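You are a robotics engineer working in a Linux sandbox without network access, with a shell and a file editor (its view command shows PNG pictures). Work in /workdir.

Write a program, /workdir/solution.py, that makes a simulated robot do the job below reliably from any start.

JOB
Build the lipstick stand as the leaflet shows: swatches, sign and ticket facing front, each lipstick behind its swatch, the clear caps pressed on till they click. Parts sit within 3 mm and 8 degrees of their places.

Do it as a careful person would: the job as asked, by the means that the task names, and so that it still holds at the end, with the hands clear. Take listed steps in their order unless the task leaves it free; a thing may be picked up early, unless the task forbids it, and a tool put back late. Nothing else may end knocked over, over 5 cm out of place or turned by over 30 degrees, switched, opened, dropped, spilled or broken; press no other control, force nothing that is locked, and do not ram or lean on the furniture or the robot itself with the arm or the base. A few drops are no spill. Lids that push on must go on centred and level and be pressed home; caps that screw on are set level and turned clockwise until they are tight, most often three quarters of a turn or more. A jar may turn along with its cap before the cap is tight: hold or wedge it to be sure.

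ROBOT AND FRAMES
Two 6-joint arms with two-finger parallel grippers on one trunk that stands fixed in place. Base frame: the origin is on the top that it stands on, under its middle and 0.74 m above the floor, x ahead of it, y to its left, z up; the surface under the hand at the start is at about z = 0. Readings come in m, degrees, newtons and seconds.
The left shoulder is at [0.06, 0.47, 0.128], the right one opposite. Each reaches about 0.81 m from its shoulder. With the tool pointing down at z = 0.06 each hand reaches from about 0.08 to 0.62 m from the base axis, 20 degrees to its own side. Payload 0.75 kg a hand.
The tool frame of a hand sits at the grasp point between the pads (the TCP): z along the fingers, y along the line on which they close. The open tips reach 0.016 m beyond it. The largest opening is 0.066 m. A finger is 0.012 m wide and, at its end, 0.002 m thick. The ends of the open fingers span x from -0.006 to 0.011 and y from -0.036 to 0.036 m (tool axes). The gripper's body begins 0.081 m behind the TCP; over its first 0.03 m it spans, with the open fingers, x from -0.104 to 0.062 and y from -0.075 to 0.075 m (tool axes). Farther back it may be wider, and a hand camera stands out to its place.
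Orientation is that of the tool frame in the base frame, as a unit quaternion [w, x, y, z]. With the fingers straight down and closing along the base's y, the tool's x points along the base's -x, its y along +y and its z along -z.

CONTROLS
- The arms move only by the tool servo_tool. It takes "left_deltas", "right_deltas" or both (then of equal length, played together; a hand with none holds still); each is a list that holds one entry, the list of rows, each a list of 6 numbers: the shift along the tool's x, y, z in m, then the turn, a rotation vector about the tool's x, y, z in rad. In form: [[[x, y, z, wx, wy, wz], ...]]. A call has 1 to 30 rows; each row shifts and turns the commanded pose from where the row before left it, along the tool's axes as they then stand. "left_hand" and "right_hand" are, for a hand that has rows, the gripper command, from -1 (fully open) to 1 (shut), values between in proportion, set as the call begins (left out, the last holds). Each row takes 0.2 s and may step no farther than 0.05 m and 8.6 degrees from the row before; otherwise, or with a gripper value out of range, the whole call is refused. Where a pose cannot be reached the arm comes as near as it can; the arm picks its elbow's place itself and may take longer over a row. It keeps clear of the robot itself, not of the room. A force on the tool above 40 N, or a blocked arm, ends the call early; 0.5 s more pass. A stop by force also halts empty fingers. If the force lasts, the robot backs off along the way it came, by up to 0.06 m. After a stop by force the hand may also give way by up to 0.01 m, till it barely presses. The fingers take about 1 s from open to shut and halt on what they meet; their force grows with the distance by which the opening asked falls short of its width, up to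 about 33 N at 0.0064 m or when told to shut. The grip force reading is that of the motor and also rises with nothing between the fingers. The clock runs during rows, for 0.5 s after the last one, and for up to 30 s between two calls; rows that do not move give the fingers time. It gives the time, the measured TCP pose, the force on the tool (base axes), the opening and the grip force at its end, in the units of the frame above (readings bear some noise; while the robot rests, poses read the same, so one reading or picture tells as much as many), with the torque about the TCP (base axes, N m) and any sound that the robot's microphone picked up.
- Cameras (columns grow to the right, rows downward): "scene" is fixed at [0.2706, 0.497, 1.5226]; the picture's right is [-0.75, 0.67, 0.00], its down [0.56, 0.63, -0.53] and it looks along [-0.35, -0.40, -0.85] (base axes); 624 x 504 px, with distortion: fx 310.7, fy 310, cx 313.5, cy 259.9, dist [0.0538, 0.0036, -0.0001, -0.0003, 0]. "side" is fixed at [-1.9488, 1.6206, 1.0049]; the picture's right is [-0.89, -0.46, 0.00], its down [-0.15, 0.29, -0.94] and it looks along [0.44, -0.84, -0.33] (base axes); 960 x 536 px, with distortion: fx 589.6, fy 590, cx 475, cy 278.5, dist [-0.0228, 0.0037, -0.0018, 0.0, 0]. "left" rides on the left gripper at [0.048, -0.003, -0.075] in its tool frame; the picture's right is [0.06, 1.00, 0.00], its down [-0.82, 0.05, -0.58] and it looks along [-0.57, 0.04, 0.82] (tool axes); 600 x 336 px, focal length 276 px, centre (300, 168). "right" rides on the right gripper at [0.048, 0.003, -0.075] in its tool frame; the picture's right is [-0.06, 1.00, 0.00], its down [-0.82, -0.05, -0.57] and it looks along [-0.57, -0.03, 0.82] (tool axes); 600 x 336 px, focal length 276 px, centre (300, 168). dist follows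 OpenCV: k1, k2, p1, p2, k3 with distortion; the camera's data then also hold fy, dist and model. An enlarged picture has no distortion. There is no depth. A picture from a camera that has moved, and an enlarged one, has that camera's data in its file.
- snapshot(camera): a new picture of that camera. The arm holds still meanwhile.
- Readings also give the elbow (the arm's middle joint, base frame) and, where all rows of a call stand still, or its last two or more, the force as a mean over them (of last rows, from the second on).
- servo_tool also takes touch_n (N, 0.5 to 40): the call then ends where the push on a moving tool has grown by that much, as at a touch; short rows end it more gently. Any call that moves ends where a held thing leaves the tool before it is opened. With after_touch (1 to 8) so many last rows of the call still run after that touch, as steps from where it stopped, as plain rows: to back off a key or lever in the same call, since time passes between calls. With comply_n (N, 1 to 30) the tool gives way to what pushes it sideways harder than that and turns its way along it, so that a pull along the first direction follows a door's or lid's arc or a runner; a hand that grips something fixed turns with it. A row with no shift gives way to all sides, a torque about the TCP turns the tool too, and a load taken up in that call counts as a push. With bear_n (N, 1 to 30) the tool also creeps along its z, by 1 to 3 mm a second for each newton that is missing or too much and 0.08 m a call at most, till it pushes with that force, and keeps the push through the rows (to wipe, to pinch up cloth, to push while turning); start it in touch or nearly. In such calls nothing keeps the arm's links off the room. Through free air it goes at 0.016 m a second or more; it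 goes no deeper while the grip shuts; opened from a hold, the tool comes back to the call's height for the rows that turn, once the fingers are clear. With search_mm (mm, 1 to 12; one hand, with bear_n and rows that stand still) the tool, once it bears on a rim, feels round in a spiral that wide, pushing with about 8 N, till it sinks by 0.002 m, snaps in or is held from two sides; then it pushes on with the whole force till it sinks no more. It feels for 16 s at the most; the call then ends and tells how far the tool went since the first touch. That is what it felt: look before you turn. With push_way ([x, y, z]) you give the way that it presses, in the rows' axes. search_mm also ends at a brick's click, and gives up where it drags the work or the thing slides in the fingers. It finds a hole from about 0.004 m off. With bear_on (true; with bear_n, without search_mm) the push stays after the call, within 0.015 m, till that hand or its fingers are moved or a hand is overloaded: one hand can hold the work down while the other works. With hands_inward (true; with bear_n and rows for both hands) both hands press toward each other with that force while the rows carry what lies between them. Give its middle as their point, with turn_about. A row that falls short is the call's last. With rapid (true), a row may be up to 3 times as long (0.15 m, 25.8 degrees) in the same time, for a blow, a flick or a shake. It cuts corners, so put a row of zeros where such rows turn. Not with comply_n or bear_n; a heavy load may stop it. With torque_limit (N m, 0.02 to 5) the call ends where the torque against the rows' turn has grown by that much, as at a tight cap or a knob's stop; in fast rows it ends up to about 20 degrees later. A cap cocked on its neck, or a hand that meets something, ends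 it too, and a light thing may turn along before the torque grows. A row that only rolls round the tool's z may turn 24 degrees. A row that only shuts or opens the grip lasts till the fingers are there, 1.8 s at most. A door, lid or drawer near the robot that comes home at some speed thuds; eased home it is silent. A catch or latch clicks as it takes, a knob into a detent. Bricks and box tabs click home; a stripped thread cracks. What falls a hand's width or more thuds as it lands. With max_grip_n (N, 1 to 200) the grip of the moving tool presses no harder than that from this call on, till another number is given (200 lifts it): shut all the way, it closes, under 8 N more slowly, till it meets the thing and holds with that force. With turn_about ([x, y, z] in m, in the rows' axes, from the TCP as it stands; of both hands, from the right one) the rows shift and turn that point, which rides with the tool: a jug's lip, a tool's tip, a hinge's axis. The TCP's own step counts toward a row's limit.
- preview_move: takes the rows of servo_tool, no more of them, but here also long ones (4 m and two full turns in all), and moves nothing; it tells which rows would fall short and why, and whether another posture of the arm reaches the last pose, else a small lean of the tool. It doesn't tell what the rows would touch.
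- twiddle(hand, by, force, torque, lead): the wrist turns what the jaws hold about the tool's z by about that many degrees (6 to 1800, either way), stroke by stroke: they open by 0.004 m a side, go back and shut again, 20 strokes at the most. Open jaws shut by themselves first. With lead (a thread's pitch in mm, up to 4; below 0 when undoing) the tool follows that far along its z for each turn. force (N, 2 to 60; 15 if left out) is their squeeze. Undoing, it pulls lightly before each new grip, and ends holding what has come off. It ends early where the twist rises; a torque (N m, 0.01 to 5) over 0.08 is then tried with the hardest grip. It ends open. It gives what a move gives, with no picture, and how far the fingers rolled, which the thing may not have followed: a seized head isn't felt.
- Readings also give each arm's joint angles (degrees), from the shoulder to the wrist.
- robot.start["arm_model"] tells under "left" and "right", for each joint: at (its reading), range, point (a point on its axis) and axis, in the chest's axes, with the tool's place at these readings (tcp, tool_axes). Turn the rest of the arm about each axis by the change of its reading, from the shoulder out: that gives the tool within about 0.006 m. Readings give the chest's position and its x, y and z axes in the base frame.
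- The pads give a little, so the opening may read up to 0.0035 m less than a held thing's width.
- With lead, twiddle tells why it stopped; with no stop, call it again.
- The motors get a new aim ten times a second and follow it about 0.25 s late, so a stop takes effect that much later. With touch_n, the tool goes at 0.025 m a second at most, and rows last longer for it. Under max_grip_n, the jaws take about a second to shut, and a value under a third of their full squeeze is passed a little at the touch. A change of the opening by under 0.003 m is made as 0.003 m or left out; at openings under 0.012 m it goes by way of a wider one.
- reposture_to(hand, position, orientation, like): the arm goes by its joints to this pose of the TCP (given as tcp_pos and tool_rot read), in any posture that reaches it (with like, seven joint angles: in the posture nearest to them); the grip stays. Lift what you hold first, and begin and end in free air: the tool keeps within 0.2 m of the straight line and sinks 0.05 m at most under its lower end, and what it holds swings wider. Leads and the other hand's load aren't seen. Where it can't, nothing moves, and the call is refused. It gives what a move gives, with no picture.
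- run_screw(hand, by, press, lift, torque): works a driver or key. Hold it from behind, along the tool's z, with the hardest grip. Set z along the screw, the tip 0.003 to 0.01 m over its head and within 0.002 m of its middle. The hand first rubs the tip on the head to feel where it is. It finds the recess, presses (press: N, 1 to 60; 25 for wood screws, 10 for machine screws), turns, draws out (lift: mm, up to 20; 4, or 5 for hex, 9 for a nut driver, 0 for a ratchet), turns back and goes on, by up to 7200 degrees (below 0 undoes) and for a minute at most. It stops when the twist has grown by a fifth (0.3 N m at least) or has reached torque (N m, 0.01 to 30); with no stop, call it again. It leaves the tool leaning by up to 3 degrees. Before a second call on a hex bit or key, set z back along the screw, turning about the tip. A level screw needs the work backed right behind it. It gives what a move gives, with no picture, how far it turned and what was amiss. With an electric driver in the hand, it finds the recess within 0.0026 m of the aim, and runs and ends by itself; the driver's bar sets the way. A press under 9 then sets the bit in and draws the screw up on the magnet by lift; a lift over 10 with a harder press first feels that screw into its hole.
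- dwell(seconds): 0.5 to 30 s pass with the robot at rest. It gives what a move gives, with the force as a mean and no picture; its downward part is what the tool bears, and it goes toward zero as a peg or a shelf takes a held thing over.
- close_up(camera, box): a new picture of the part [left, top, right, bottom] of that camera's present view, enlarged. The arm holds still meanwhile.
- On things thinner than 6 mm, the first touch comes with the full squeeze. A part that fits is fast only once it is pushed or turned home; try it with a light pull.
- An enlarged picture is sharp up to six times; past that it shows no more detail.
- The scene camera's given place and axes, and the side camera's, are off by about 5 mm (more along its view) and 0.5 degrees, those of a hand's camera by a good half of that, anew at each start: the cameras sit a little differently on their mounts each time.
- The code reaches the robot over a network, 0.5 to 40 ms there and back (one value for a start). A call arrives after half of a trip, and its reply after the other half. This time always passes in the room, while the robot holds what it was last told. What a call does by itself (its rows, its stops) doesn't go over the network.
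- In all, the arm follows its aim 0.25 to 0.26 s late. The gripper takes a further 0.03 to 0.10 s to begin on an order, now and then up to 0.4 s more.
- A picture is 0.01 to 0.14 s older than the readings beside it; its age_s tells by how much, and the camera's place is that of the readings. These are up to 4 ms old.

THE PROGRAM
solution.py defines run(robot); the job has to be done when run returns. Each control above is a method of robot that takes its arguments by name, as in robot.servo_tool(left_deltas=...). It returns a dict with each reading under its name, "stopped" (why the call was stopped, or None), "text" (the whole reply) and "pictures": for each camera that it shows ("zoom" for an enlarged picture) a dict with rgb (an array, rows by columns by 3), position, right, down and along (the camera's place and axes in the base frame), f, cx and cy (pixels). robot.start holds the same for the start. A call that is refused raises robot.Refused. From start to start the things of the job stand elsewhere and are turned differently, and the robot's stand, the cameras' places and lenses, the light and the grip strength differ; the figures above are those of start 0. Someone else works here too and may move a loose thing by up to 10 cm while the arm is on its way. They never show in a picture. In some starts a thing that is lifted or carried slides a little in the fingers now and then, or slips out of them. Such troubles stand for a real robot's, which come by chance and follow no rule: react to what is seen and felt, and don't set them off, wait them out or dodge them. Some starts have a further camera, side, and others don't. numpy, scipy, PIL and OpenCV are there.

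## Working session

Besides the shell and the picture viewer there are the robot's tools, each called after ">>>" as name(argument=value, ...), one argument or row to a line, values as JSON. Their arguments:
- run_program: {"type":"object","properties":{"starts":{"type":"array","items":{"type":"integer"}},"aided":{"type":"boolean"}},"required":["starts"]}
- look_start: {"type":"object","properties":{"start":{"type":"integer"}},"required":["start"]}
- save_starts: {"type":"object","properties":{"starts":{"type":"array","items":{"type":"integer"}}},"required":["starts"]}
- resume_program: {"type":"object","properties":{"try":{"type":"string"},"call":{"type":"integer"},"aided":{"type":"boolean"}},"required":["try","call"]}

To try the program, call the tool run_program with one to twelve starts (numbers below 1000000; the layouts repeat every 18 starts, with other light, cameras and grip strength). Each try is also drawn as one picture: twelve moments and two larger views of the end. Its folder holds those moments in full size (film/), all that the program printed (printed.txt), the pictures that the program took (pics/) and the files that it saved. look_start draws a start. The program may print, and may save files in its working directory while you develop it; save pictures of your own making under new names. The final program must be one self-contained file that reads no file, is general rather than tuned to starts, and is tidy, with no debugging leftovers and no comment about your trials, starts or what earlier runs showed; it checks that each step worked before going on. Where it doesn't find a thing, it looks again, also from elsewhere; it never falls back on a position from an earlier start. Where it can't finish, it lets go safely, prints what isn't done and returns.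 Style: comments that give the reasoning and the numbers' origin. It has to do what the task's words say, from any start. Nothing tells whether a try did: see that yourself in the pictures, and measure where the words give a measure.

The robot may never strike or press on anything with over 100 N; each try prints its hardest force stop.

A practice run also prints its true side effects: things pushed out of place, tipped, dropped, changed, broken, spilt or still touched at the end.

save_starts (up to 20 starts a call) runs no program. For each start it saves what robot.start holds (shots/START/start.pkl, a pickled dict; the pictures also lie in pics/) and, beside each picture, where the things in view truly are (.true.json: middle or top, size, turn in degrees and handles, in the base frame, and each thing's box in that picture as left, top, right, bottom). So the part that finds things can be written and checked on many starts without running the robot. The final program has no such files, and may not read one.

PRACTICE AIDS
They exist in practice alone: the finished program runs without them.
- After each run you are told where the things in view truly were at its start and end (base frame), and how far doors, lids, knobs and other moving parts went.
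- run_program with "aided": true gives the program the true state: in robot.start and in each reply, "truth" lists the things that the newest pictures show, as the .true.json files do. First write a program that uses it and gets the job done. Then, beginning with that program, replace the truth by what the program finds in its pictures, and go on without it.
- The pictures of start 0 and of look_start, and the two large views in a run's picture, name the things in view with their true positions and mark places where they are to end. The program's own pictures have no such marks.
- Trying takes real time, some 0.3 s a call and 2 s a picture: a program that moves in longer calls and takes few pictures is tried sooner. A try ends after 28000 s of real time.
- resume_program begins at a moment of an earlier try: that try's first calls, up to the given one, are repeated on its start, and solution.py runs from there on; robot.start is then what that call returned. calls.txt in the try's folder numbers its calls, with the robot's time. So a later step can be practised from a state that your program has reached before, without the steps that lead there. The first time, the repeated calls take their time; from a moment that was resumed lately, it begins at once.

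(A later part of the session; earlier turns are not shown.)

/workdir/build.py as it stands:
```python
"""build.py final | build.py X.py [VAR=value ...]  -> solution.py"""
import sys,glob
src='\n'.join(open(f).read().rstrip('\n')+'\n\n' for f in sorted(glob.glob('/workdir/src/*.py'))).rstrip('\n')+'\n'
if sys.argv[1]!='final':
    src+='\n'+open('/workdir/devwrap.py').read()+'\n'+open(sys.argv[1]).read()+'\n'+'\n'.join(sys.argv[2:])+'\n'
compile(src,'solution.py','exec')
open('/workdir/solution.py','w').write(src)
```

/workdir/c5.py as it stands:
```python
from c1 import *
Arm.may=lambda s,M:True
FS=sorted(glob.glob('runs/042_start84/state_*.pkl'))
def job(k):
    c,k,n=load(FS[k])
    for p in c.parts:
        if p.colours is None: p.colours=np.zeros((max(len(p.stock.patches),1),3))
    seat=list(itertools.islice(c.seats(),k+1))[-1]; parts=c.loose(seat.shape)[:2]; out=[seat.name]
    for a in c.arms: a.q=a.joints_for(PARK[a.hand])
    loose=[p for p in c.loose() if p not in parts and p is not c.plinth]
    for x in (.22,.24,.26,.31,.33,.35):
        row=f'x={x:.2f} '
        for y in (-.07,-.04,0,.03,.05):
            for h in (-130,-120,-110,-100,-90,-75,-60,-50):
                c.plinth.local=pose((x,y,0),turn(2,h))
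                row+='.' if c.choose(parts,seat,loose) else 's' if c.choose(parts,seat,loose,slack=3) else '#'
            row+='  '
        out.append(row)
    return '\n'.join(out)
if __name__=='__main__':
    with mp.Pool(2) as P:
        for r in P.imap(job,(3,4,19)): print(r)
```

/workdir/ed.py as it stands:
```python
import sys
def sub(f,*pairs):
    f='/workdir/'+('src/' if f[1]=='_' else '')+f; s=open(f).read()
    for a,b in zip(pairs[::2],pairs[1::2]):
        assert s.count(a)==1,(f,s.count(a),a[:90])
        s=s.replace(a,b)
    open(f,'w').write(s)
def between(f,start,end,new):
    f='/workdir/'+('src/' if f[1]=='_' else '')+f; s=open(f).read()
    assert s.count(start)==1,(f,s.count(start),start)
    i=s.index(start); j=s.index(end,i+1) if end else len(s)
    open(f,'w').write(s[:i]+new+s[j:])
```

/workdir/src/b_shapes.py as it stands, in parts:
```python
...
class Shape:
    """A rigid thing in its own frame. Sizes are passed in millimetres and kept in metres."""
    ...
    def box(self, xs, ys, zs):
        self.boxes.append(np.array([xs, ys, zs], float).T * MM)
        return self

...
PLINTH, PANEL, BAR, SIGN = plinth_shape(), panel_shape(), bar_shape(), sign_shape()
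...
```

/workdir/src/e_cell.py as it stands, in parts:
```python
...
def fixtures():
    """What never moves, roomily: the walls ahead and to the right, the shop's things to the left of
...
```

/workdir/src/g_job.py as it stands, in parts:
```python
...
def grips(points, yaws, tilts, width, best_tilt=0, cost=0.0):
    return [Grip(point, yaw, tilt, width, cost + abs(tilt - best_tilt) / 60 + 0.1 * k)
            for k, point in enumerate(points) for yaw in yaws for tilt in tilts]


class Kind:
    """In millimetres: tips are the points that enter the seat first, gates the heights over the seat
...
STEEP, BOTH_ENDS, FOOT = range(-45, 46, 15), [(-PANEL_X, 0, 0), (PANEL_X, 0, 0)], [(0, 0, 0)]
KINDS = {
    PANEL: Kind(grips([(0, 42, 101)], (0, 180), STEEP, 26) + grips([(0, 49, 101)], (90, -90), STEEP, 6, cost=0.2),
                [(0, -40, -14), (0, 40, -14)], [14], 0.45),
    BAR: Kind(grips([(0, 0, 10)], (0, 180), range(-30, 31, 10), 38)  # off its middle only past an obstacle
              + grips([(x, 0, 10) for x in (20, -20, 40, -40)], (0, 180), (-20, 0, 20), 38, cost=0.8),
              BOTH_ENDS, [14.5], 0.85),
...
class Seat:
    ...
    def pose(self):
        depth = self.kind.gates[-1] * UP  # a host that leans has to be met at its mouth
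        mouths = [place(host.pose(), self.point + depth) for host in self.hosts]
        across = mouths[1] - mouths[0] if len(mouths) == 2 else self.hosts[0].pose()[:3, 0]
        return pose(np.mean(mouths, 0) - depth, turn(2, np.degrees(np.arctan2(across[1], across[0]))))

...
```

```bash
cd /workdir && cat src/g_job.py
```

```text
# ----------------------------------------------------------------------------------------------
# How each kind of part is held and seated
# ----------------------------------------------------------------------------------------------
class Grip:
    """A way to hold a part: the pinched point, the heading of the hand (0 closes along the part's
    y, with the camera toward -x) and a tilt about the closing line that lowers the camera's side."""

    def __init__(self, point, yaw, tilt, width, cost):
        self.tool = pose(np.array(point) * MM, turn(2, yaw) @ turn(1, -tilt) @ DOWN) @ pose(-PINCH)
        self.width, self.cost = width * MM, cost


def grips(points, yaws, tilts, width, best_tilt=0, cost=0.0):
    return [Grip(point, yaw, tilt, width, cost + abs(tilt - best_tilt) / 60 + 0.1 * k)
            for k, point in enumerate(points) for yaw in yaws for tilt in tilts]


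class Kind:
    """In millimetres: tips are the points that enter the seat first, gates the heights over the seat
    at which they can catch on a rim, and play how far they may be off. A round part may be held at
    any spin about its axis; just to move it, it may also be held by its waist from any side."""

    def __init__(self, grips_, tips, gates, play, waist=None):
        self.grips, self.tips, self.play = grips_, np.array(tips, float) * MM, play * MM
        self.gates, self.clear = np.array(gates) * MM, gates[0] * MM
        self.spins = pose(R=turn(2, np.arange(0, 360, 15) if waist else np.zeros(1)))
        tilts = [*range(-120, 1, 15), *range(75, 121, 15)] if waist else []
        self.other_grips = grips([(0, 0, waist)], (0,), tilts, grips_[0].width / MM)


STEEP, BOTH_ENDS, FOOT = range(-45, 46, 15), [(-PANEL_X, 0, 0), (PANEL_X, 0, 0)], [(0, 0, 0)]
KINDS = {
    PANEL: Kind(grips([(0, 42, 101)], (0, 180), STEEP, 26) + grips([(0, 49, 101)], (90, -90), STEEP, 6, cost=0.2),
                [(0, -40, -14), (0, 40, -14)], [14], 0.45),
    BAR: Kind(grips([(0, 0, 10)], (0, 180), range(-30, 31, 10), 38)  # off its middle only past an obstacle
              + grips([(x, 0, 10) for x in (20, -20, 40, -40)], (0, 180), (-20, 0, 20), 38, cost=0.8),
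              BOTH_ENDS, [14.5], 0.85),
    SIGN: Kind(grips([(0, 0, 75)], (0, 180), STEEP, 3), BOTH_ENDS, [30, 20, 10], 0.7),
    LIPSTICK: Kind(grips([(0, 0, 24)], (0,), range(10, 71, 10), 20, 30), FOOT, [16 - HOLE_FLOOR], 1.0, 22),
    CAP: Kind(grips([(0, 0, 30)], (0,), range(0, 71, 10), 21, 20), FOOT, [68 - COLLAR, 48 - COLLAR], 0.5, 23),
    TICKET: Kind(grips([(0, 0, 31)], (0, 180), STEEP, 3), [(-35, 0, 0), (35, 0, 0)], [TICKET_DEPTH], 0.5),
    CUP: Kind(grips([(0, 0, 31)], (0,), range(0, 71, 10), 35.6, 20), FOOT, [CUP_DEPTH], 0.7, 21),
}
CHAMFER = 0.8 * MM  # every mouth has one, and it draws a part in from that much farther off
CAP_FORCES = range(4, 29, 4)  # newtons; a push fit takes 5 to 25, and the robot stops at 40 with its friction


class Seat:
    """Where a part belongs: at a point of one host, or between the same points of two."""

    def __init__(self, name, shape, hosts, point, fits=lambda part: True):
        self.name, self.shape, self.hosts, self.point, self.fits = name, shape, hosts, np.array(point) * MM, fits
        self.kind, self.part, self.entered = KINDS[shape], None, False

    def pose(self):
        depth = self.kind.gates[-1] * UP  # a host that leans has to be met at its mouth
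        mouths = [place(host.pose(), self.point + depth) for host in self.hosts]
        across = mouths[1] - mouths[0] if len(mouths) == 2 else self.hosts[0].pose()[:3, 0]
        return pose(np.mean(mouths, 0) - depth, turn(2, np.degrees(np.arctan2(across[1], across[0]))))

    def error(self):
        """Sideways offset, height and lean (degrees) of the part's tips against the seat."""
        M = inv(self.pose()) @ self.part.pose()
        off = place(M, self.kind.tips) - self.kind.tips
        return norm(off[:, :2], axis=1).max(), off[:, 2].max(), lean(M)

    def is_down(self):
        """A part that has caught on a rim stands as high as that gate."""
        return self.error()[1] < min(4 * MM, 0.65 * self.kind.gates[-1])

    def is_right(self):
        """The job allows 3 mm and 8 degrees."""
        aside, height, tilt = self.error()
        return self.is_down() and max(aside, -height) < 3 * MM and tilt < 7

    def suppose(self, plinth):
        """Starts the part's estimate afresh, as sitting here."""
        self.part.put(inv(plinth.pose()) @ self.pose(), spread(1, 1.5), plinth)

    def ends(self):
        """The tips that go to each host, and how much their place against it is in doubt."""
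        ends = np.split(place(self.part.pose(), self.kind.tips), len(self.hosts))
        return ends, np.array([doubt(host.filter.between(self.part, host), end) for host, end in zip(self.hosts, ends)])

    def pin(self):
        """Tells the filter that the tips rest on the seat's floor, within the play."""
        for host, tip in zip(itertools.cycle(self.hosts), self.kind.tips):
            at, due = place(self.part.pose(), tip), place(host.pose(), self.point + tip * (len(self.hosts) == 1))
            H = point_motion(self.part.motion() - host.motion(), [at])[0]
            host.filter.observe(H, due - at, [self.kind.play, self.kind.play, 0.3 * MM])


# ----------------------------------------------------------------------------------------------
# Taking a part and seating it
# ----------------------------------------------------------------------------------------------
LOOK_BACK = 60 * MM  # this far back along the fingers, the camera sees the whole part above their tips
OPEN_TO_TAKE, OPEN_TO_LEAVE = np.array([18, 8]) * MM, 10 * MM  # beyond its width; less next to a neighbour
LIFT = 42 * MM  # which takes any part out of the rack or its seat


def backed(M, distance):
    return M @ pose(-distance * UP)


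class Handler(Finder):
    def __init__(self, robot):
        super().__init__(robot)
        self.tried_grips = []

    # -- choosing a grip -----------------------------------------------------------------------
    def ease(self, arm, tools, lift, widths, ignore, slack=0):
        """How easily each of an array of poses is entered along the fingers and left upward, at the best
        of those openings. Slack eases the bounds by so many degrees and millimetres."""
        ways = np.stack([tools, backed(tools, 25 * MM), backed(tools, LOOK_BACK), raised(tools, lift)], -3)
        Q = arm.joints_for(ways)
        room = joint_room(Q).min(-1)
        near, score = room > -slack, np.full(room.shape, -np.inf)
        if near.any():
            entry, ignore = Q[near][:, :3].reshape(-1, 6), [arm.other, GUARD, *ignore]
            tests = [arm.clearance(entry, width, np.zeros((0, 3)), ignore) for width in np.atleast_1d(widths)]
            gap = np.max([np.where(heights > 0, gaps, -1).reshape(-1, 3).min(1) for gaps, heights in tests], 0)
            guard, _ = arm.clearance(entry[::3], np.min(widths), np.zeros((0, 3)), [None, arm.other, *self.parts])
            fine = 1.5 * np.tanh(room[near] / 15) + 1.5 * np.tanh(gap / (7 * MM)) + np.tanh(guard / (6 * MM))
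            score[near] = np.where(gap > (1.5 - slack) * MM, fine - np.abs(entry[::3, 3]) / 200, -np.inf)
        return score

    def ease_at_seat(self, arm, seat, tool, width, ignore=(), slack=0):
        """For each spin of a part that has the tool at that pose in its own frame."""
        return self.ease(arm, seat.pose() @ seat.kind.spins @ tool, seat.kind.clear + 15 * MM, width + OPEN_TO_LEAVE,
                         [seat.part or arm, *ignore], slack)

    def ways(self, seat, poses, ignore=(), slack=0):
        """Each arm and grip that can fill a seat, and how easily from each of those poses at each spin."""
        for arm, grip in itertools.product(self.arms, seat.kind.grips):
            put = self.ease_at_seat(arm, seat, grip.tool, grip.width, ignore, slack).max() - grip.cost
            if put > -np.inf:
                tools = poses[:, None] @ seat.kind.spins @ grip.tool
                yield arm, grip, put + self.ease(arm, tools, LIFT, grip.width + OPEN_TO_TAKE, ignore, slack)

    def best_allowed(self, options):
        """The best of some scored ways to take a part that the robot allows; those tried before count less."""
        options = [(score - 0.5 * self.tried_grips.count(way[:3]), way) for score, *way in options if score > -np.inf]
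        for _, way in sorted(options, key=lambda option: -option[0])[:80]:
            part, arm, grip, spin = way[:4]
            if arm.may(part.pose() @ spin @ grip.tool):
                return way
        return None

    def choose(self, parts, seat, ignore=(), slack=0):
        """The part, arm, grip and spin that are easiest both where the part is and at its seat, if any do."""
        ways = self.ways(seat, np.array([part.pose() for part in parts]), ignore, slack)
        return self.best_allowed((score, part, arm, grip, spin) for arm, grip, scores in ways
                                 for part, by_spin in zip(parts, scores)
                                 for spin, score in zip(seat.kind.spins, by_spin))

    def havens(self, part, resting, seat):
        """Some poses on the free table for a part that rests in that way, and how easily it would go
        on from each to its seat, if that is given."""
        free = spots(WORK_AREA, 0.02)
        free = free[(self.room(free) > 50 * MM) & (self.rack.distance(free) > 50 * MM)]
        poses = pose(self.rng.choice(free, 80), turn(2, self.rng.uniform(0, 360, 80))) @ resting
        onward = np.full(len(poses), -np.inf if seat else 0.0)
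        for _, _, scores in self.ways(seat, poses, [part]) if seat else ():
            onward = np.maximum(onward, scores.max(1))
        best = np.argsort(-onward)[:15]
        return poses[best], onward[best]

    def move_aside(self, part, seat=None):
        """Sets a round part down at a better place; False if no hand can."""
        kind, options = KINDS[part.shape], []
        rests, onward = map(np.concatenate, zip(*(self.havens(part, rest, seat) for rest, _ in part.stock.rests)))
        rests = rests[:, None] @ kind.spins
        for arm, grip in itertools.product(self.arms, kind.grips + kind.other_grips):
            take = self.ease(arm, part.pose() @ kind.spins @ grip.tool, LIFT, grip.width + OPEN_TO_TAKE, [])
            if take.max() > -np.inf:
                leave = onward[:, None] + self.ease(arm, rests @ grip.tool, LIFT, grip.width + OPEN_TO_LEAVE, [part])
                rest = rests.reshape(-1, 4, 4)[leave.argmax()]
                options += [(score + leave.max(), part, arm, grip, spin, rest) for spin, score in zip(kind.spins, take)]
        way = self.best_allowed(options)
        if way:
            self.take(*way[:4])
            self.set_down(way[1], way[4])
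        return bool(way)

    def make_way(self, part, seat):
        """For a part that no hand can take straight to its seat, moves a small neighbour that is in
        the way, or else the part itself; False if neither can be done."""
        small = [other for other in self.loose() if KINDS.get(other.shape) and KINDS[other.shape].other_grips]
        for other in sorted(small, key=lambda one: norm((one.pose() - part.pose())[:3, 3]))[:4]:
            if other is not part and self.choose([part], seat, [other]) and self.move_aside(other):
                return True
        return part in small and self.move_aside(part, seat)

    # -- taking and leaving --------------------------------------------------------------------
    def confirm(self, arm, part):
        """Measures a part with that hand's camera."""
        if part not in self.examine(arm, [part], place(part.pose(), part.shape.corners)):
            raise Gone(part)

    def take(self, part, arm, grip, spin):
        tips = PINCH + np.outer((-0.5, 0.5), (0, grip.width, 0))
        self.tried_grips.append([part, arm, grip])
        part.hand_to(part.parent, spin)

        def tool():
            return part.pose() @ grip.tool

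        arm.claim([tool(), backed(tool(), LOOK_BACK), raised(tool(), LIFT)])
        arm.grip(max(grip.width + OPEN_TO_TAKE, key=lambda width: self.ease(arm, tool()[None], LIFT, width, [], 9)))
        arm.travel(arm.joints_for(backed(tool(), LOOK_BACK)))
        self.confirm(arm, part)
        arm.slide(backed(tool(), 25 * MM))
        arm.settle(arm.joints_for(backed(tool(), 25 * MM)), tips, 1.5 * MM)
        self.confirm(arm, part)
        arm.slide(tool(), pace=6 * MM)
        arm.settle(arm.joints_for(tool()), tips, 0.7 * MM)
        arm.grip(0)
        if not max(-4.5 * MM, -0.7 * grip.width) < arm.width - grip.width < 2 * MM:  # the pads give 3.5 mm
            raise Gone(part)
        part.taken_from = part.pose()
        part.hand_to(arm)
        part.loosen(spread((0.7, 1, 0.7), 1.2), arm.pose() @ pose(PINCH))
        arm.held, arm.held_width, part.sunk, self.clicked = part, arm.width, -1.0, False
        arm.slide(raised(arm.pose(), LIFT), free=False, pace=6 * MM)

    def let_go(self, arm, parent):
        """Takes the push off, opens and backs away along the fingers."""
        part, arm.held = arm.held, None
        part.hand_to(parent)
        part.loosen(spread(0.7, 1))
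        with contextlib.suppress(Stuck):  # the robot stops the first move after a part has slipped out
            arm.play_aims([arm.aim_for(arm.q)])
        arm.grip(arm.held_width + OPEN_TO_LEAVE + MM)
        arm.slide(backed(arm.pose(), LOOK_BACK))

    def set_down(self, arm, M):
        """Leaves the held part at that pose on the table."""
        part = arm.held
        arm.claim([M @ inv(part.local)])
        arm.travel(arm.joints_for(raised(M, LIFT) @ inv(part.local)))
        self.examine(arm, [part], place(part.pose(), part.shape.corners))
        arm.slide(raised(M, 6 * MM) @ inv(part.local), pace=6 * MM)
        arm.slide(raised(M, -1.5 * MM) @ inv(part.local), free=False, pace=2.5 * MM)
        self.let_go(arm, None)
        part.put(M, spread(1.5, 1))

    # -- seating -------------------------------------------------------------------------------
    def inspect(self, arm, seat):
        """Fits a seat's part and hosts to a picture of that hand; returns those that were made out."""
        return self.examine(arm, [*seat.hosts, seat.part], place(seat.part.pose(), seat.shape.corners))

    def observe(self, arm, seat, tried):
        """The same, from where a free hand best sees the end of the part that is most in doubt."""
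        ends, doubts = seat.ends()
        for k in np.argsort(-doubts):
            corners = MM * np.array(list(itertools.product((-15, 15), (-15, 15), (-20, 35))))
            focus = (ends[k][:, None] + corners).reshape(-1, 3)
            if arm.travel_to_any(self.best_views(arm, seat.part, seat.hosts[k], ends[k], focus, tried)):
                tried.append(arm.camera.pose()[:3, 3])
                return self.examine(arm, [*seat.hosts, seat.part], focus)
        return set()

    def align(self, arm, seat, tried, least):
        """Looks from the holding hand, then at least so often from the other, till part and seat are
        known against each other to under a third of what the mouth takes."""
        made_out = self.inspect(arm, seat)
        for looks in range(3):
            if (looks >= least and seat.ends()[1].max() < (seat.kind.play + CHAMFER) / 3.5
                    and made_out >= {seat.part, *seat.hosts} and not seat.part.missed):
                break
            made_out |= self.observe(arm.other, seat, tried)
        if made_out.isdisjoint(seat.hosts):
            raise Gone(self.plinth)
        if seat.part not in made_out or seat.part.missed:
            self.set_down(arm, seat.part.taken_from)
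            raise Gone(seat.part)

    def peck(self, arm, mouth, free):
        """Dips the tips from just over a pose to just under it; False if they land on a rim there."""
        kind = KINDS[arm.held.shape]
        tips = place(arm.held.local, kind.tips)
        tip = tips.mean(0)
        level = place(mouth, tip)[2]
        hover = arm.swung(arm.joints_for(mouth), tip, level + 3 * MM)
        arm.slide(arm.pose(hover), free, pace=4 * MM)
        arm.settle(hover, tips, 0.5 * kind.play, free)
        for dip in (3.5 * MM, 6 * MM):
            arm.follow(np.linspace(arm.q, arm.swung(arm.q, tip, level - dip), 4)[1:], free=False)
            if place(arm.pose(), tip)[2] < level - 2.2 * MM:
                return True
        arm.follow([arm.swung(arm.q, tip, level + 5 * MM)], free=False, primed=True)
        return False

    def enter(self, arm, seat, tool):
        """Passes the gates one by one, after a miss trying a little to either side, and goes down."""
        kind = seat.kind
        for gate in kind.gates:
            free = gate == kind.clear or seat.shape is CAP  # a cap has 2.5 mm round the lipstick's bullet
            aside = unit(np.r_[self.rng.standard_normal(2), 0]) * (kind.play + CHAMFER) * 0.7
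            if not any(self.peck(arm, pose(side * aside) @ tool(gate), free) for side in (0, 1, -1)):
                return False
        arm.slide(tool(-MM), free=False, pace=2.5 * MM)
        if seat.shape is not CAP:
            arm.press(seat.part.local[:3, 3], [3])
            self.inspect(arm, seat)
            if not seat.is_down():  # the holding hand sees little of some parts
                self.observe(arm.other, seat, [])
                arm.claim([tool(kind.clear + 20 * MM), backed(tool(0), LOOK_BACK)])
        return seat.is_down()

    def click(self, arm, point):
        """Presses ever harder till a click is heard. A cap goes down 1 mm for that; if the hand sinks
        much farther, it is sliding off the cap, and False is returned."""
        start = place(arm.pose(), point)[2]

        def slid():
            return place(arm.pose(), point)[2] < start - 4 * MM

        with contextlib.suppress(Stuck):  # the robot's own limit on force may end it first
            arm.press(point, CAP_FORCES, lambda: self.clicked or slid())
        return not slid()

    def put(self, arm, seat):
        part, kind, tried = seat.part, seat.kind, []
        held_as, scores = part.local, self.ease_at_seat(arm, seat, inv(part.local), arm.width, slack=5)
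        if scores.max() == -np.inf:
            self.set_down(arm, part.taken_from)
            raise Stuck(f"the {part.name} can't be seated as it is held")

        def tool(height):
            return raised(seat.pose(), height) @ kind.spins[scores.argmax()] @ inv(part.local)

        arm.other.clear_view()
        front = pose(-12 * MM * seat.pose()[:3, 1] * (part.shape is BAR))  # lets the camera see the pegs
        arm.claim([tool(0), tool(kind.clear + 20 * MM)])
        arm.travel(arm.joints_for(front @ tool(kind.clear + 20 * MM)))
        for attempt in range(4):
            arm.slide(front @ tool(kind.clear + 8 * MM))
            self.align(arm, seat, tried, min(attempt, 1))
            if lean(inv(held_as) @ part.local) > 10:
                raise Stuck(f"the {part.name} has turned in the fingers")
            arm.claim([tool(0), backed(tool(0), LOOK_BACK)])
            seat.entered = self.enter(arm, seat, tool) or self.clicked
            for host in seat.hosts:  # every touch may have shifted them a little
                self.unsettle(host, 0.3)
            if seat.entered:
                held_fast = part.shape is not CAP or self.click(arm, part.local[:3, 3])
                self.let_go(arm, self.plinth)
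                return None if held_fast else seat.suppose(self.plinth)
            self.unsettle(part, 0.3)
            rise = np.clip(kind.clear + 8 * MM - seat.error()[1], 5 * MM, 60 * MM)
            arm.slide(raised(arm.pose(), rise), free=False, pace=5 * MM)
        if part.toppled:
            self.set_down(arm, part.taken_from)
            part.hand_to(None, END_FOR_END)
        raise Stuck(f"the {part.name} doesn't go into its place")

    def push_home(self, seat):
        """Presses a cap that slid in the fingers before it clicked, now with the shut fingertips on its top."""
        cap, tip = seat.part, MM * np.array([6, 0, 16])
        holds = np.vstack([seat.kind.spins @ pose(CAP.bounds[1] * UP, turn(1, -tilt) @ DOWN) @ pose(-tip)
                           for tilt in range(0, 41, 10)])
        scores = {arm: self.ease(arm, cap.pose() @ holds, LIFT, 0, [cap]) for arm in self.arms}
        arm = max(scores, key=lambda one: scores[one].max())

        def tool(height):
            return raised(cap.pose(), height) @ holds[scores[arm].argmax()]

        arm.claim([tool(0), tool(LIFT)])
        arm.grip(0)
        arm.travel(arm.joints_for(tool(30 * MM)))
        self.inspect(arm, seat)
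        arm.slide(tool(5 * MM), pace=5 * MM)
        arm.settle(arm.joints_for(tool(5 * MM)), [tip], MM)
        arm.slide(tool(-MM), free=False, pace=2.5 * MM)
        self.click(arm, tip)
        arm.slide(raised(arm.pose(), LIFT), free=False, pace=5 * MM)
        if not self.clicked:
            raise Stuck("the cap doesn't click")

    def sits(self, seat, arm=None):
        """True if a seat's part is seen to sit right, by that hand from where it is or by either from elsewhere."""
        made_out, tried = self.inspect(arm, seat) if arm else set(), []
        for observer in [*self.free_arms(seat.pose()[:3, 3]) * 2, None]:
            # A clear cap may not show against the sign, but one that went over its lipstick stays there.
            seen = seat.part in made_out or seat.shape is CAP and seat.entered and seat.hosts[0] in made_out
            if observer is None or seen and seat.is_right():
                break
            self.unsettle(seat.part, 1)
            made_out |= self.observe(observer, seat, tried)
        if not seen:
            raise Gone(seat.part)
        return seat.is_right()


# ----------------------------------------------------------------------------------------------
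# The job
# ----------------------------------------------------------------------------------------------
class Builder(Handler):
    def __init__(self, robot):
        super().__init__(robot)
        self.done = []

    def colours(self, shape):
        """All known parts of a shape, with their colours read."""
        parts = [part for part in self.parts if part.shape is shape]
        for part in parts:
            if part.colours is None:
                self.read(part)
        return parts

    def ranked(self, shape, paler):
        """A test for the paler, or the darker, of the two bars or cups."""
        def fits(part):
            return part is (max if paler else min)(self.colours(shape), key=lambda one: one.colours.mean())
        return fits

    def matching(self, swatches, number):
        """A test for the lipstick that goes with one of the swatches. Light and shade change the
        brightness more than the hue, and all six are matched together."""
        def fits(part):
            sticks = self.colours(LIPSTICK)
            gap = swatches[:, None] - np.array([stick.colours[0] for stick in sticks])
            rows, columns = linear_sum_assignment(gap.var(-1) + 0.15 * gap.mean(-1) ** 2)
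            return (number, sticks.index(part)) in zip(rows, columns)
        return fits

    def seats(self):
        """The leaflet's steps. The back row comes before the front row, which would be in its way."""
        plinth, names = [self.plinth], ("left", "middle", "right")
        for side in (1, -1):
            yield Seat(f"{names[side + 1]} panel", PANEL, plinth, (side * PANEL_X, PANEL_Y, PLINTH_TOP))
        panels = [seat.part for seat in self.done[1::-1]]
        yield Seat("pale bar", BAR, panels, LOW_STEP, self.ranked(BAR, True))
        yield Seat("dark bar", BAR, panels, HIGH_STEP, self.ranked(BAR, False))
        bars = [seat.part for seat in self.done[3:1:-1]]
        yield Seat("sign", SIGN, panels, NOTCH)
        swatches = np.vstack([bar.colours for bar in bars])
        holes = list(itertools.product(zip(("back", "front"), bars), zip(names, (-HOLE_PITCH, 0, HOLE_PITCH))))
        for k, ((row, bar), (name, x)) in enumerate(holes):
            yield Seat(f"{row} {name} lipstick", LIPSTICK, [bar], (x, 0, HOLE_FLOOR), self.matching(swatches, k))
        for seat in self.done[5:11]:
            yield Seat(f"cap of the {seat.name}", CAP, [seat.part], (0, 0, COLLAR))
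        yield Seat("ticket", TICKET, plinth, (0, TICKET_Y, PLINTH_TOP - TICKET_DEPTH))
        for name, side in (("white cup", -1), ("grey cup", 1)):
            yield Seat(name, CUP, plinth, (side * CUP_X, CUP_Y, PLINTH_TOP - CUP_DEPTH), self.ranked(CUP, side < 0))

    def fetch(self, seat):
        """Takes the part that belongs in a seat, and returns the arm that has it."""
        if any(part.shape is seat.shape for part in self.missing) and (seat.shape is not CAP or not self.loose(CAP)):
            self.take_stock(WORK_AREA)
        self.colours(seat.shape)
        parts = [seat.part] if seat.part and seat.part.parent else list(filter(seat.fits, self.loose(seat.shape)))
        if not parts:
            raise Stuck(f"the {seat.name} is nowhere to be seen")
        for _ in range(4):
            choice = self.choose(parts, seat)
            if choice or not any(self.make_way(part, seat) for part in parts):
                break
        choice = choice or self.choose(parts, seat, slack=3)  # at worst a fingertip nudges a neighbour
        if not choice:
            for part in set(parts) & set(self.loose()):  # they may have been mistaken, so they are sought anew
                self.strike_off(part)
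            raise Stuck(f"no hand can take the {seat.name} to its place")
        seat.part, seat.entered = choice[0], False
        self.take(*choice)
        return choice[1]

    def fill(self, seat):
        """One try at a seat, going on from wherever the last one ended."""
        arm = next((arm for arm in self.arms if arm.held), None)
        if arm and arm.held is not seat.part:
            self.set_down(arm, arm.held.taken_from)
            arm = None
        if arm or not (seat.part and seat.part.parent and self.sits(seat)):
            arm = arm or self.fetch(seat)
            self.put(arm, seat)
            if not self.sits(seat, arm):
                raise Stuck(f"the {seat.name} doesn't sit right")
        if seat.shape is CAP and not self.clicked:
            self.push_home(seat)
        seat.pin()

    def recover(self, trouble, seat):
        """Gets the hands into free air and finds out where things are now."""
        lost = trouble.part if isinstance(trouble, Gone) else None
        for arm in self.arms:
            if arm.holds():
                arm.retreat(raised(arm.pose(), 25 * MM))
            elif arm.held:
                lost = arm.held
                self.let_go(arm, None)
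                if lost is seat.part and seat.error()[0] < 5 * MM:  # it may have dropped into its place
                    seat.suppose(self.plinth)
                    lost = None
            elif min(arm.clearance(arm.q[None])) < MARGIN:
                arm.grip(max(arm.width, 30 * MM))
                arm.retreat(backed(arm.pose(), 40 * MM))
        if lost is not None:
            if lost is seat.part:
                seat.part = None
            self.seek(lost)

    def persist(self, action, seat=None):
        """Does a step, recovering from whatever goes wrong, up to eight times."""
        trouble = None
        for _ in range(8):
            try:
                if trouble:
                    self.recover(trouble, seat)
                return action(seat) if seat else action()
            except Stuck as error:
                print(f"Setback at the {seat.name if seat else 'survey'}: {error}.")
                trouble = error
        raise trouble

    def withdraw(self):
        """Sets down what a hand still holds, where it was taken from or else straight below, and parks."""
        for arm in self.arms:
            with contextlib.suppress(Stuck):
                if arm.holds():
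                    self.set_down(arm, arm.held.taken_from)
            with contextlib.suppress(Stuck):
                while arm.holds() and arm.lower(8 * MM):
                    pass
            if arm.held:
                self.let_go(arm, None)
        for arm in self.arms * 2:
            arm.park()


def run(robot):
    builder, doing = Builder(robot), "finding the parts"
    try:
        builder.persist(builder.survey)
        for seat in builder.seats():
            doing = seat.name
            builder.persist(builder.fill, seat)
            builder.done.append(seat)
        print("The stand is built.")
    except Exception as trouble:  # whatever the cause, the hands have to let go safely
        print(f"Not done: {doing} ({trouble}), nor the leaflet's steps after it.")
    try:
        builder.withdraw()
    except Stuck as trouble:
        print(f"The arms could not withdraw: {trouble}.")
```

```bash
cd /workdir && cat src/e_cell.py && sed -n 1,60p src/a_base.py
```

```text
# ----------------------------------------------------------------------------------------------
# The work cell: both arms, the parts and what stands around them
# ----------------------------------------------------------------------------------------------
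def fixtures():
    """What never moves, roomily: the walls ahead and to the right, the shop's things to the left of
    the work, the mast that leans back between the arms, and their feet."""
    foot = Shape().cylinder(108, 0, 25).cylinder(75, 0, 190)
    return [(None, Shape().box((690, 900), (-900, 900), (0, 900)), pose()),
            (None, Shape().box((-900, 900), (-900, -575), (0, 900)), pose()),
            (None, Shape().box((170, 700), (440, 900), (0, 70)).box((440, 700), (460, 900), (0, 280)), pose()),
            (None, Shape().cylinder(62, 0, 125), pose()),
            (None, Shape().cylinder(40, 0, 700), pose((0, 0, 0.08), turn(1, -12))),
            *((None, foot, pose((*SHOULDER[hand][:2, 3], 0))) for hand in HANDS)]


GUARD = Shape().cylinder(119, 0, 100).cylinder(95, 0, 195)  # about how far the robot keeps a hand off a foot
LEAFLET = Shape().box((0, 60), (-480, 50), (0, 335))  # from its foot up; it leans back by over 30 degrees
UNEXPLORED = Shape().box((0, 600), (-560, 440), (0, 150))  # the racked panels stand 128 high
# How a part may have moved unseen: a scale for the move, a swing in the fingers (degrees), a handicap.
GUESSES = [(0, 0, 0), (1, 0, 0.07), (3, 0, 0.14), *((3, swing, 0.25) for swing in (25, -25, 50, -50, 75, -75))]


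class Cell:
    def __init__(self, robot):
        self.robot, self.rng = robot, np.random.default_rng(0)
        self.reply = {key: value for key, value in robot.start.items() if key != "pictures"}
        self.filter, self.parts, self.fixtures = Filter(), [], fixtures()
        self.leaflet_foot, self.rack = 0.44, None
        self.clicked = False  # whether a click was heard since the last part was taken
        self.arms = [Arm(self, hand) for hand in HANDS]

    def call(self, control, **arguments):
        try:
            reply = getattr(self.robot, control)(**arguments)
        except self.robot.Refused as reason:
            raise Refusal(f"the robot refused {control}: {reason}") from reason
        self.clicked |= bool(re.search("heard:.*(snap|click)", reply["text"]))
        if "left_tcp_pos" in reply:
            self.reply = {key: value for key, value in reply.items() if key != "pictures"}
            for arm in self.arms:
                arm.note(tool_reading(reply, arm.hand))
                arm.width = reply[arm.hand + "_width"]
        return reply

    def part_solids(self):
        return [(part, part.shape, part.pose()) for part in self.parts]

    def leaflet(self, foot):
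        return None, LEAFLET, pose((foot, 0, 0), turn(1, 30))

    def solids(self, *without):
        """All that an arm has to keep off, but for what those owners have."""
        solids = self.fixtures + [self.leaflet(self.leaflet_foot), (None, self.rack or UNEXPLORED, pose())]
        solids += [(GUARD, GUARD, pose((*SHOULDER[hand][:2, 3], 0))) for hand in HANDS]
        solids += self.part_solids() + [s for arm in self.arms if arm not in without for s in arm.solids()]
        return [s for s in solids if s[0] not in without]

    def picture(self, arm, points=None, wander=0.0):
        """A picture of that hand's camera. Given points, it is enlarged to them, but only so far
        that what may lie off by the wander stays within the reach of an EdgeFit."""
        wide, box = Picture(arm.lens, arm), None
        if points is not None:
            pixels = np.clip(wide.project(points), 0, wide.size)
            blur = wide.f * wander / norm(points - wide.pose()[:3, 3], axis=1).min()
            share = max(((np.ptp(pixels, axis=0) + 16 + 6 * blur) / wide.size).max(), blur / 14, 1 / 4)
            if share < 0.85:
                half = share * wide.size / 2
                middle = np.clip((pixels.min(0) + pixels.max(0)) / 2, half, wide.size - half)
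                box = np.rint(np.r_[middle - half, middle + half]).astype(int).tolist()
        reply = self.call("close_up", camera=arm.hand, box=box) if box else self.call("snapshot", camera=arm.hand)
        data = reply["pictures"]["zoom" if box else arm.hand]
        arm.note(camera_reading(data) @ inv(arm.mount))
        return Picture(data, arm, arm.other.solids())

    def fit(self, picture, frame, least=0.5):
        fit = EdgeFit(picture, frame, self.part_solids())
        fit.passed = fit.run(least)
        if frame is picture.tool:
            picture.mask_fingers()
        return fit

    def track(self, picture, part, guesses=GUESSES):
        """Fits a part that has most likely stayed, but may have moved. A wider guess has to fit
        better by its handicap, and by more where little is seen, since a few edges fit anywhere."""
        before, best = self.filter.save(), None
        for scale, swing, handicap in guesses:
            if best:
                handicap *= np.sqrt(max(1, 100 / (best[1].weight + 1)))
                if best[0] > 0.97 - handicap or not best[1].seen or swing and part.parent not in self.arms:
                    break
            self.filter.restore(before)
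            if swing:
                pivot = pose(PINCH, turn(1, swing)) @ pose(-PINCH)
                part.local = pivot @ part.local
            self.unsettle(part, scale)
            fit = self.fit(picture, part, min(0.5 + handicap, 0.85))
            if not best or fit.passed and fit.support - handicap > best[0]:
                best = (fit.passed * (fit.support - handicap), fit, self.filter.save())
        _, fit, after = best
        self.filter.restore(after if fit.passed else before)
        part.missed = not fit.passed if fit.weight > 20 or fit.passed else part.missed
        return fit

    def examine(self, arm, parts, points):
        """Fits those parts, in that order, to one picture of the points; returns those that were made
        out. The dark plinth shows few edges; it hasn't moved if what stands on it hasn't."""
        wander = max(doubt(self.filter.between(part, arm.camera), points) for part in parts)
        picture = self.picture(arm, points, wander + MM)
        riders = [part for part in self.parts if part.parent is parts[0] and part not in parts]
        made_out = set()
        if sum(fit.weight for fit in (self.fit(picture, part, 0.8) for part in riders) if fit.passed) > 40:
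            self.track(picture, parts[0], GUESSES[:1])
            made_out, parts = {parts[0]}, parts[1:]
        return made_out | {part for part in parts if self.track(picture, part).passed}

    def unsettle(self, part, scale):
        """Allows for an unseen move: about the fingertips that hold a part, over the table, or both
        in its seat and along with the plinth."""
        if part.parent in self.arms:
            part.loosen(scale * spread((2, 0.5, 2), (1, 4, 1.5)), part.parent.pose() @ pose(PINCH))
        elif part.parent is None:
            part.loosen(scale * spread((2, 2, 0), (0, 0, 1.5)), pose(part.pose()[:3, 3]))
        else:
            part.loosen(scale * spread(0.7, 1.2))
            self.unsettle(part.parent, scale / 3)

    def promise(self, arm, Q, part, focus):
        """The information on a part's pose that each posture's picture of the focus would give."""
        cameras, wide = arm.pose(Q) @ arm.camera.local, Picture(arm.lens, arm)
        M, edges, eyes = part.pose(), part.shape.edges[::2], cameras[:, None, :3, 3]
        points, facing, crease = part.shape.seen_from(place(inv(M), eyes), edges)
        points, centre = place(M, points), focus.mean(0)
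        seen = facing & wide.shows(wide.project(points, cameras))
        seen &= norm(points - centre, axis=-1) < norm(focus - centre, axis=1).max() + 15 * MM
        seen &= in_sight(eyes, points, edges, part, self.part_solids() + arm.other.solids())
        across = unit(np.cross(points - eyes, edges[:, TANGENT] @ M[:3, :3].T))
        J = np.concatenate([across, np.cross(points, across)], -1)
        numbers = edges[:, NUMBER].astype(int)
        error = (0.15 * MM + 0.3 * norm(points - eyes, axis=-1) / (2 * wide.f)) * np.where(crease, 4, 1)
        return np.einsum("nk,nki,nkj->nij", seen / error ** 2 / (np.bincount(numbers)[numbers] + 2), J, J)

    def best_views(self, arm, part, against, points, focus, tried):
        """The postures whose pictures would tell more of how a part's points stand against another
        frame, the best first. Directions that were tried count less, as their errors would only recur."""
        centre = focus.mean(0)
        extent = norm(focus - centre, axis=1).max()
        Q = arm.viewpoints(centre, (0.11 + 0.6 * extent, 0.24 + 1.2 * extent), (12, 70))
        Q = np.vstack([Q[:150], arm.q])
        A = twists(pose(centre))
        loose, arm_alone = (inv(A * spread(*s) ** 2 @ A.T) for s in ((20, 10), (0.7, 0.25)))
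        host = self.promise(arm, Q, against, focus) if isinstance(against, Part) else 0
        view = inv(self.promise(arm, Q, part, focus) + loose) + inv(host + arm_alone)
        known = self.filter.between(part, against) + A * spread(0.3, 0.2) ** 2 @ A.T
        left = doubt(inv(inv(known) + inv(view)), points) / doubt(known, points)
        cost = np.log(left) + 0.2 * norm((Q - arm.q) * LEVER, axis=1)
        sights = unit((arm.pose(Q) @ arm.camera.local)[:, :3, 3] - centre)
        for eye in tried:
            cost += 0.5 * np.exp(-(norm(sights - unit(eye - centre), axis=1) / 0.5) ** 2)
        return Q[left < 0.9][np.argsort(cost[left < 0.9])]
"""Builds the lipstick stand of the leaflet, step by step.

The arms are soft and their readings are degrees off, while the parts fit with under a millimetre
of play. So the program keeps one Kalman filter over the errors of both arms and the poses of all
parts, and feeds it by fitting the parts' edges to the pictures of the two hand cameras. Every
grip, and every insertion, is aimed from a picture taken just before it and checked after it.

Units are metres, radians inside formulas and degrees for joints and the named angles. Sizes of
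the parts and of the gripper were measured on enlarged pictures of them.
"""
import contextlib
import functools
import itertools
import re

import cv2
import numpy as np
from scipy.optimize import linear_sum_assignment
from scipy.sparse.csgraph import dijkstra
from scipy.spatial.transform import Rotation

# ----------------------------------------------------------------------------------------------
# Poses and the arm's kinematics
# ----------------------------------------------------------------------------------------------
MM = 0.001
HANDS = ("left", "right")
UP = np.array([0.0, 0.0, 1.0])
DOWN = np.diag([-1.0, 1.0, -1.0])  # the tool pointing down, its camera toward the robot
norm = np.linalg.norm
inv = np.linalg.inv


def turn(axis, degrees):
    """Rotation matrix about x, y or z (0, 1, 2); for an array of angles, a stack of them."""
    a = np.radians(degrees)
    R = np.zeros(np.shape(a) + (3, 3))
    i, j = (axis + 1) % 3, (axis + 2) % 3
    R[..., axis, axis] = 1
    R[..., i, i] = R[..., j, j] = np.cos(a)
    R[..., j, i] = np.sin(a)
    R[..., i, j] = -np.sin(a)
    return R


def pose(p=(0, 0, 0), R=np.eye(3)):
    """A pose as a 4 x 4 matrix; for stacks of positions or rotations, a stack of them."""
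    M = np.zeros(np.broadcast_shapes(np.shape(p)[:-1], R.shape[:-2]) + (4, 4))
    M[..., :3, :3], M[..., :3, 3], M[..., 3, 3] = R, p, 1
    return M


def nudge(step):
    """The pose of a step given as shift and rotation vector."""
    return pose(step[:3], Rotation.from_rotvec(step[3:]).as_matrix())


def step_of(M):
    return np.r_[M[:3, 3], Rotation.from_matrix(M[:3, :3]).as_rotvec()]
```

```bash
cd /workdir && cat c6.py; cat c7.py | head -40; ls tmp/*.png -t | head -3; nproc
```

```text
from c5 import *
KINDS[SIGN].grips=grips([(0, 0, 75)], (0, 180), STEEP, 3)+grips([(x, 0, 75) for x in (0,25,-25)], (0, 180), (-40,-35,35,40), 3, cost=.4)
KINDS[BAR].grips=grips([(0, 0, 10)], (0, 180), range(-30, 31, 10), 38)+grips([(x, 0, 10) for x in (20, -20, 40, -40)], (0, 180), (-30,-20, 0, 20,30), 38, cost=0.8)
if __name__=='__main__':
    with mp.Pool(2) as P:
        for r in P.imap(job,(3,4)): print(r)
from c5 import *
c,k,n=load(FS[4]); seat=list(itertools.islice(c.seats(),k+1))[-1]; a=c.arms[0]; part=c.loose(SIGN)[0]
c.plinth.local=pose((.33,-.04,0),turn(2,-100))
for g in grips([(0, 0, 75)], (0,), (20,30,37,45,60), 3)+grips([(0, 0, 75)], (180,), (-20,-30,-37,-45,-60), 3):
    o=f'z {g.tool[0,2]:.2f} x {g.tool[0,0]:.1f}'
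    for T in (part.pose()@g.tool,seat.pose()@g.tool):
        Q=a.joints_for(np.array([T,backed(T,LOOK_BACK),raised(T,.045)]))
        o+=f' | q {Q[0].round().astype(int)} room {joint_room(Q).round().astype(int)} gap {(a.clearance(Q,.013,np.zeros((0,3)),[a.other,part])[0]*1000).round().astype(int)}'
    print(o)
tmp/m.png
tmp/b.png
tmp/a.png
2
```

View /workdir/tmp/m.png

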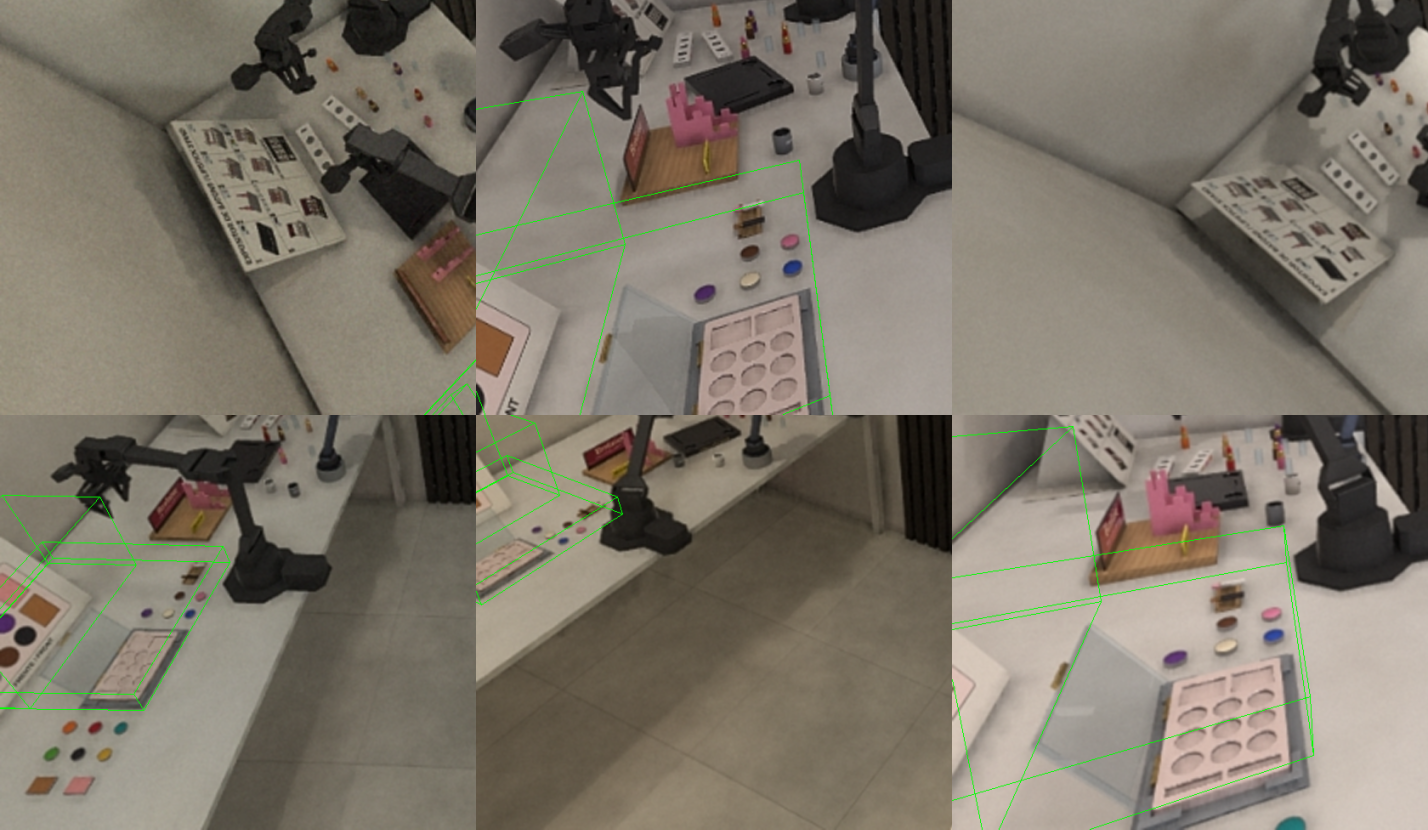

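```bash
cd /workdir && cat > c8.py <<'EOF'
import sys
from c5 import *
import c5
KINDS[SIGN].grips=grips([(0, 0, 75)], (0, 180), STEEP, 3)+grips([(x, 0, 75) for x in (0,25,-25)], (0, 180), (-40,-35,35,40), 3, cost=.8)
_load=c5.load
def load2(f):
    c,k,n=_load(f)
    c.fixtures[2]=(None, Shape().box((170, 700), (440, 900), (0, 70)).box((440, 700), (540, 900), (0, 280)), pose())
    return c,k,n
def job2(fix):
    c5.load=load2 if fix else _load
    return job(4)
if __name__=='__main__':
    with mp.Pool(2) as P:
        for r in P.imap(job2,(0,1)): print(r)
EOF
time python c8.py
```

```text
sign
x=0.22 #.......  ........  ........  ........  ........  
x=0.24 #.......  ........  ........  ........  ........  
x=0.26 ##......  #.......  ........  ........  ........  
x=0.31 ###.....  ##......  #.......  ........  ........  
x=0.33 ###.....  ###.....  #.......  #.......  ........  
x=0.35 ####....  ###.....  ##......  #.......  #.......  
sign
x=0.22 s.......  ........  ........  ........  ........  
x=0.24 #.......  ........  ........  ........  ........  
x=0.26 #.......  s.......  ........  ........  ........  
x=0.31 ##......  ##......  #.......  ........  ........  
x=0.33 ###.....  ##......  #.......  ........  ........  
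x=0.35 ###.....  ###.....  ##......  #.......  #.......  
real	0m28.295s
user	0m55.261s
sys	0m0.138s
```

```bash
cd /workdir && cat > /tmp/e1.py <<'EOF'
import sys; sys.path.insert(0,'/workdir')
from ed import *
sub('g_job.py','''    SIGN: Kind(grips([(0, 0, 75)], (0, 180), STEEP, 3), BOTH_ENDS, [30, 20, 10], 0.7),
''','''    SIGN: Kind(grips([(0, 0, 75)], (0, 180), STEEP, 3)  # the further grips are for the limits of reach
               + grips([(x, 0, 75) for x in (0, 25, -25)], (0, 180), (-40, -35, 35, 40), 3, cost=1.0),
               BOTH_ENDS, [30, 20, 10], 0.7),
''')
EOF
python /tmp/e1.py && python build.py final && wc solution.py && cp solution.py old/final_ctx12a.py && cp -r src old/src_ctx12a && python -m pyflakes solution.py 2>/dev/null; grep -n "open(\|import " solution.py
```

```text
  2299  15001 120017 solution.py
11:import contextlib
12:import functools
13:import itertools
14:import re
16:import cv2
17:import numpy as np
18:from scipy.optimize import linear_sum_assignment
19:from scipy.sparse.csgraph import dijkstra
20:from scipy.spatial.transform import Rotation
```

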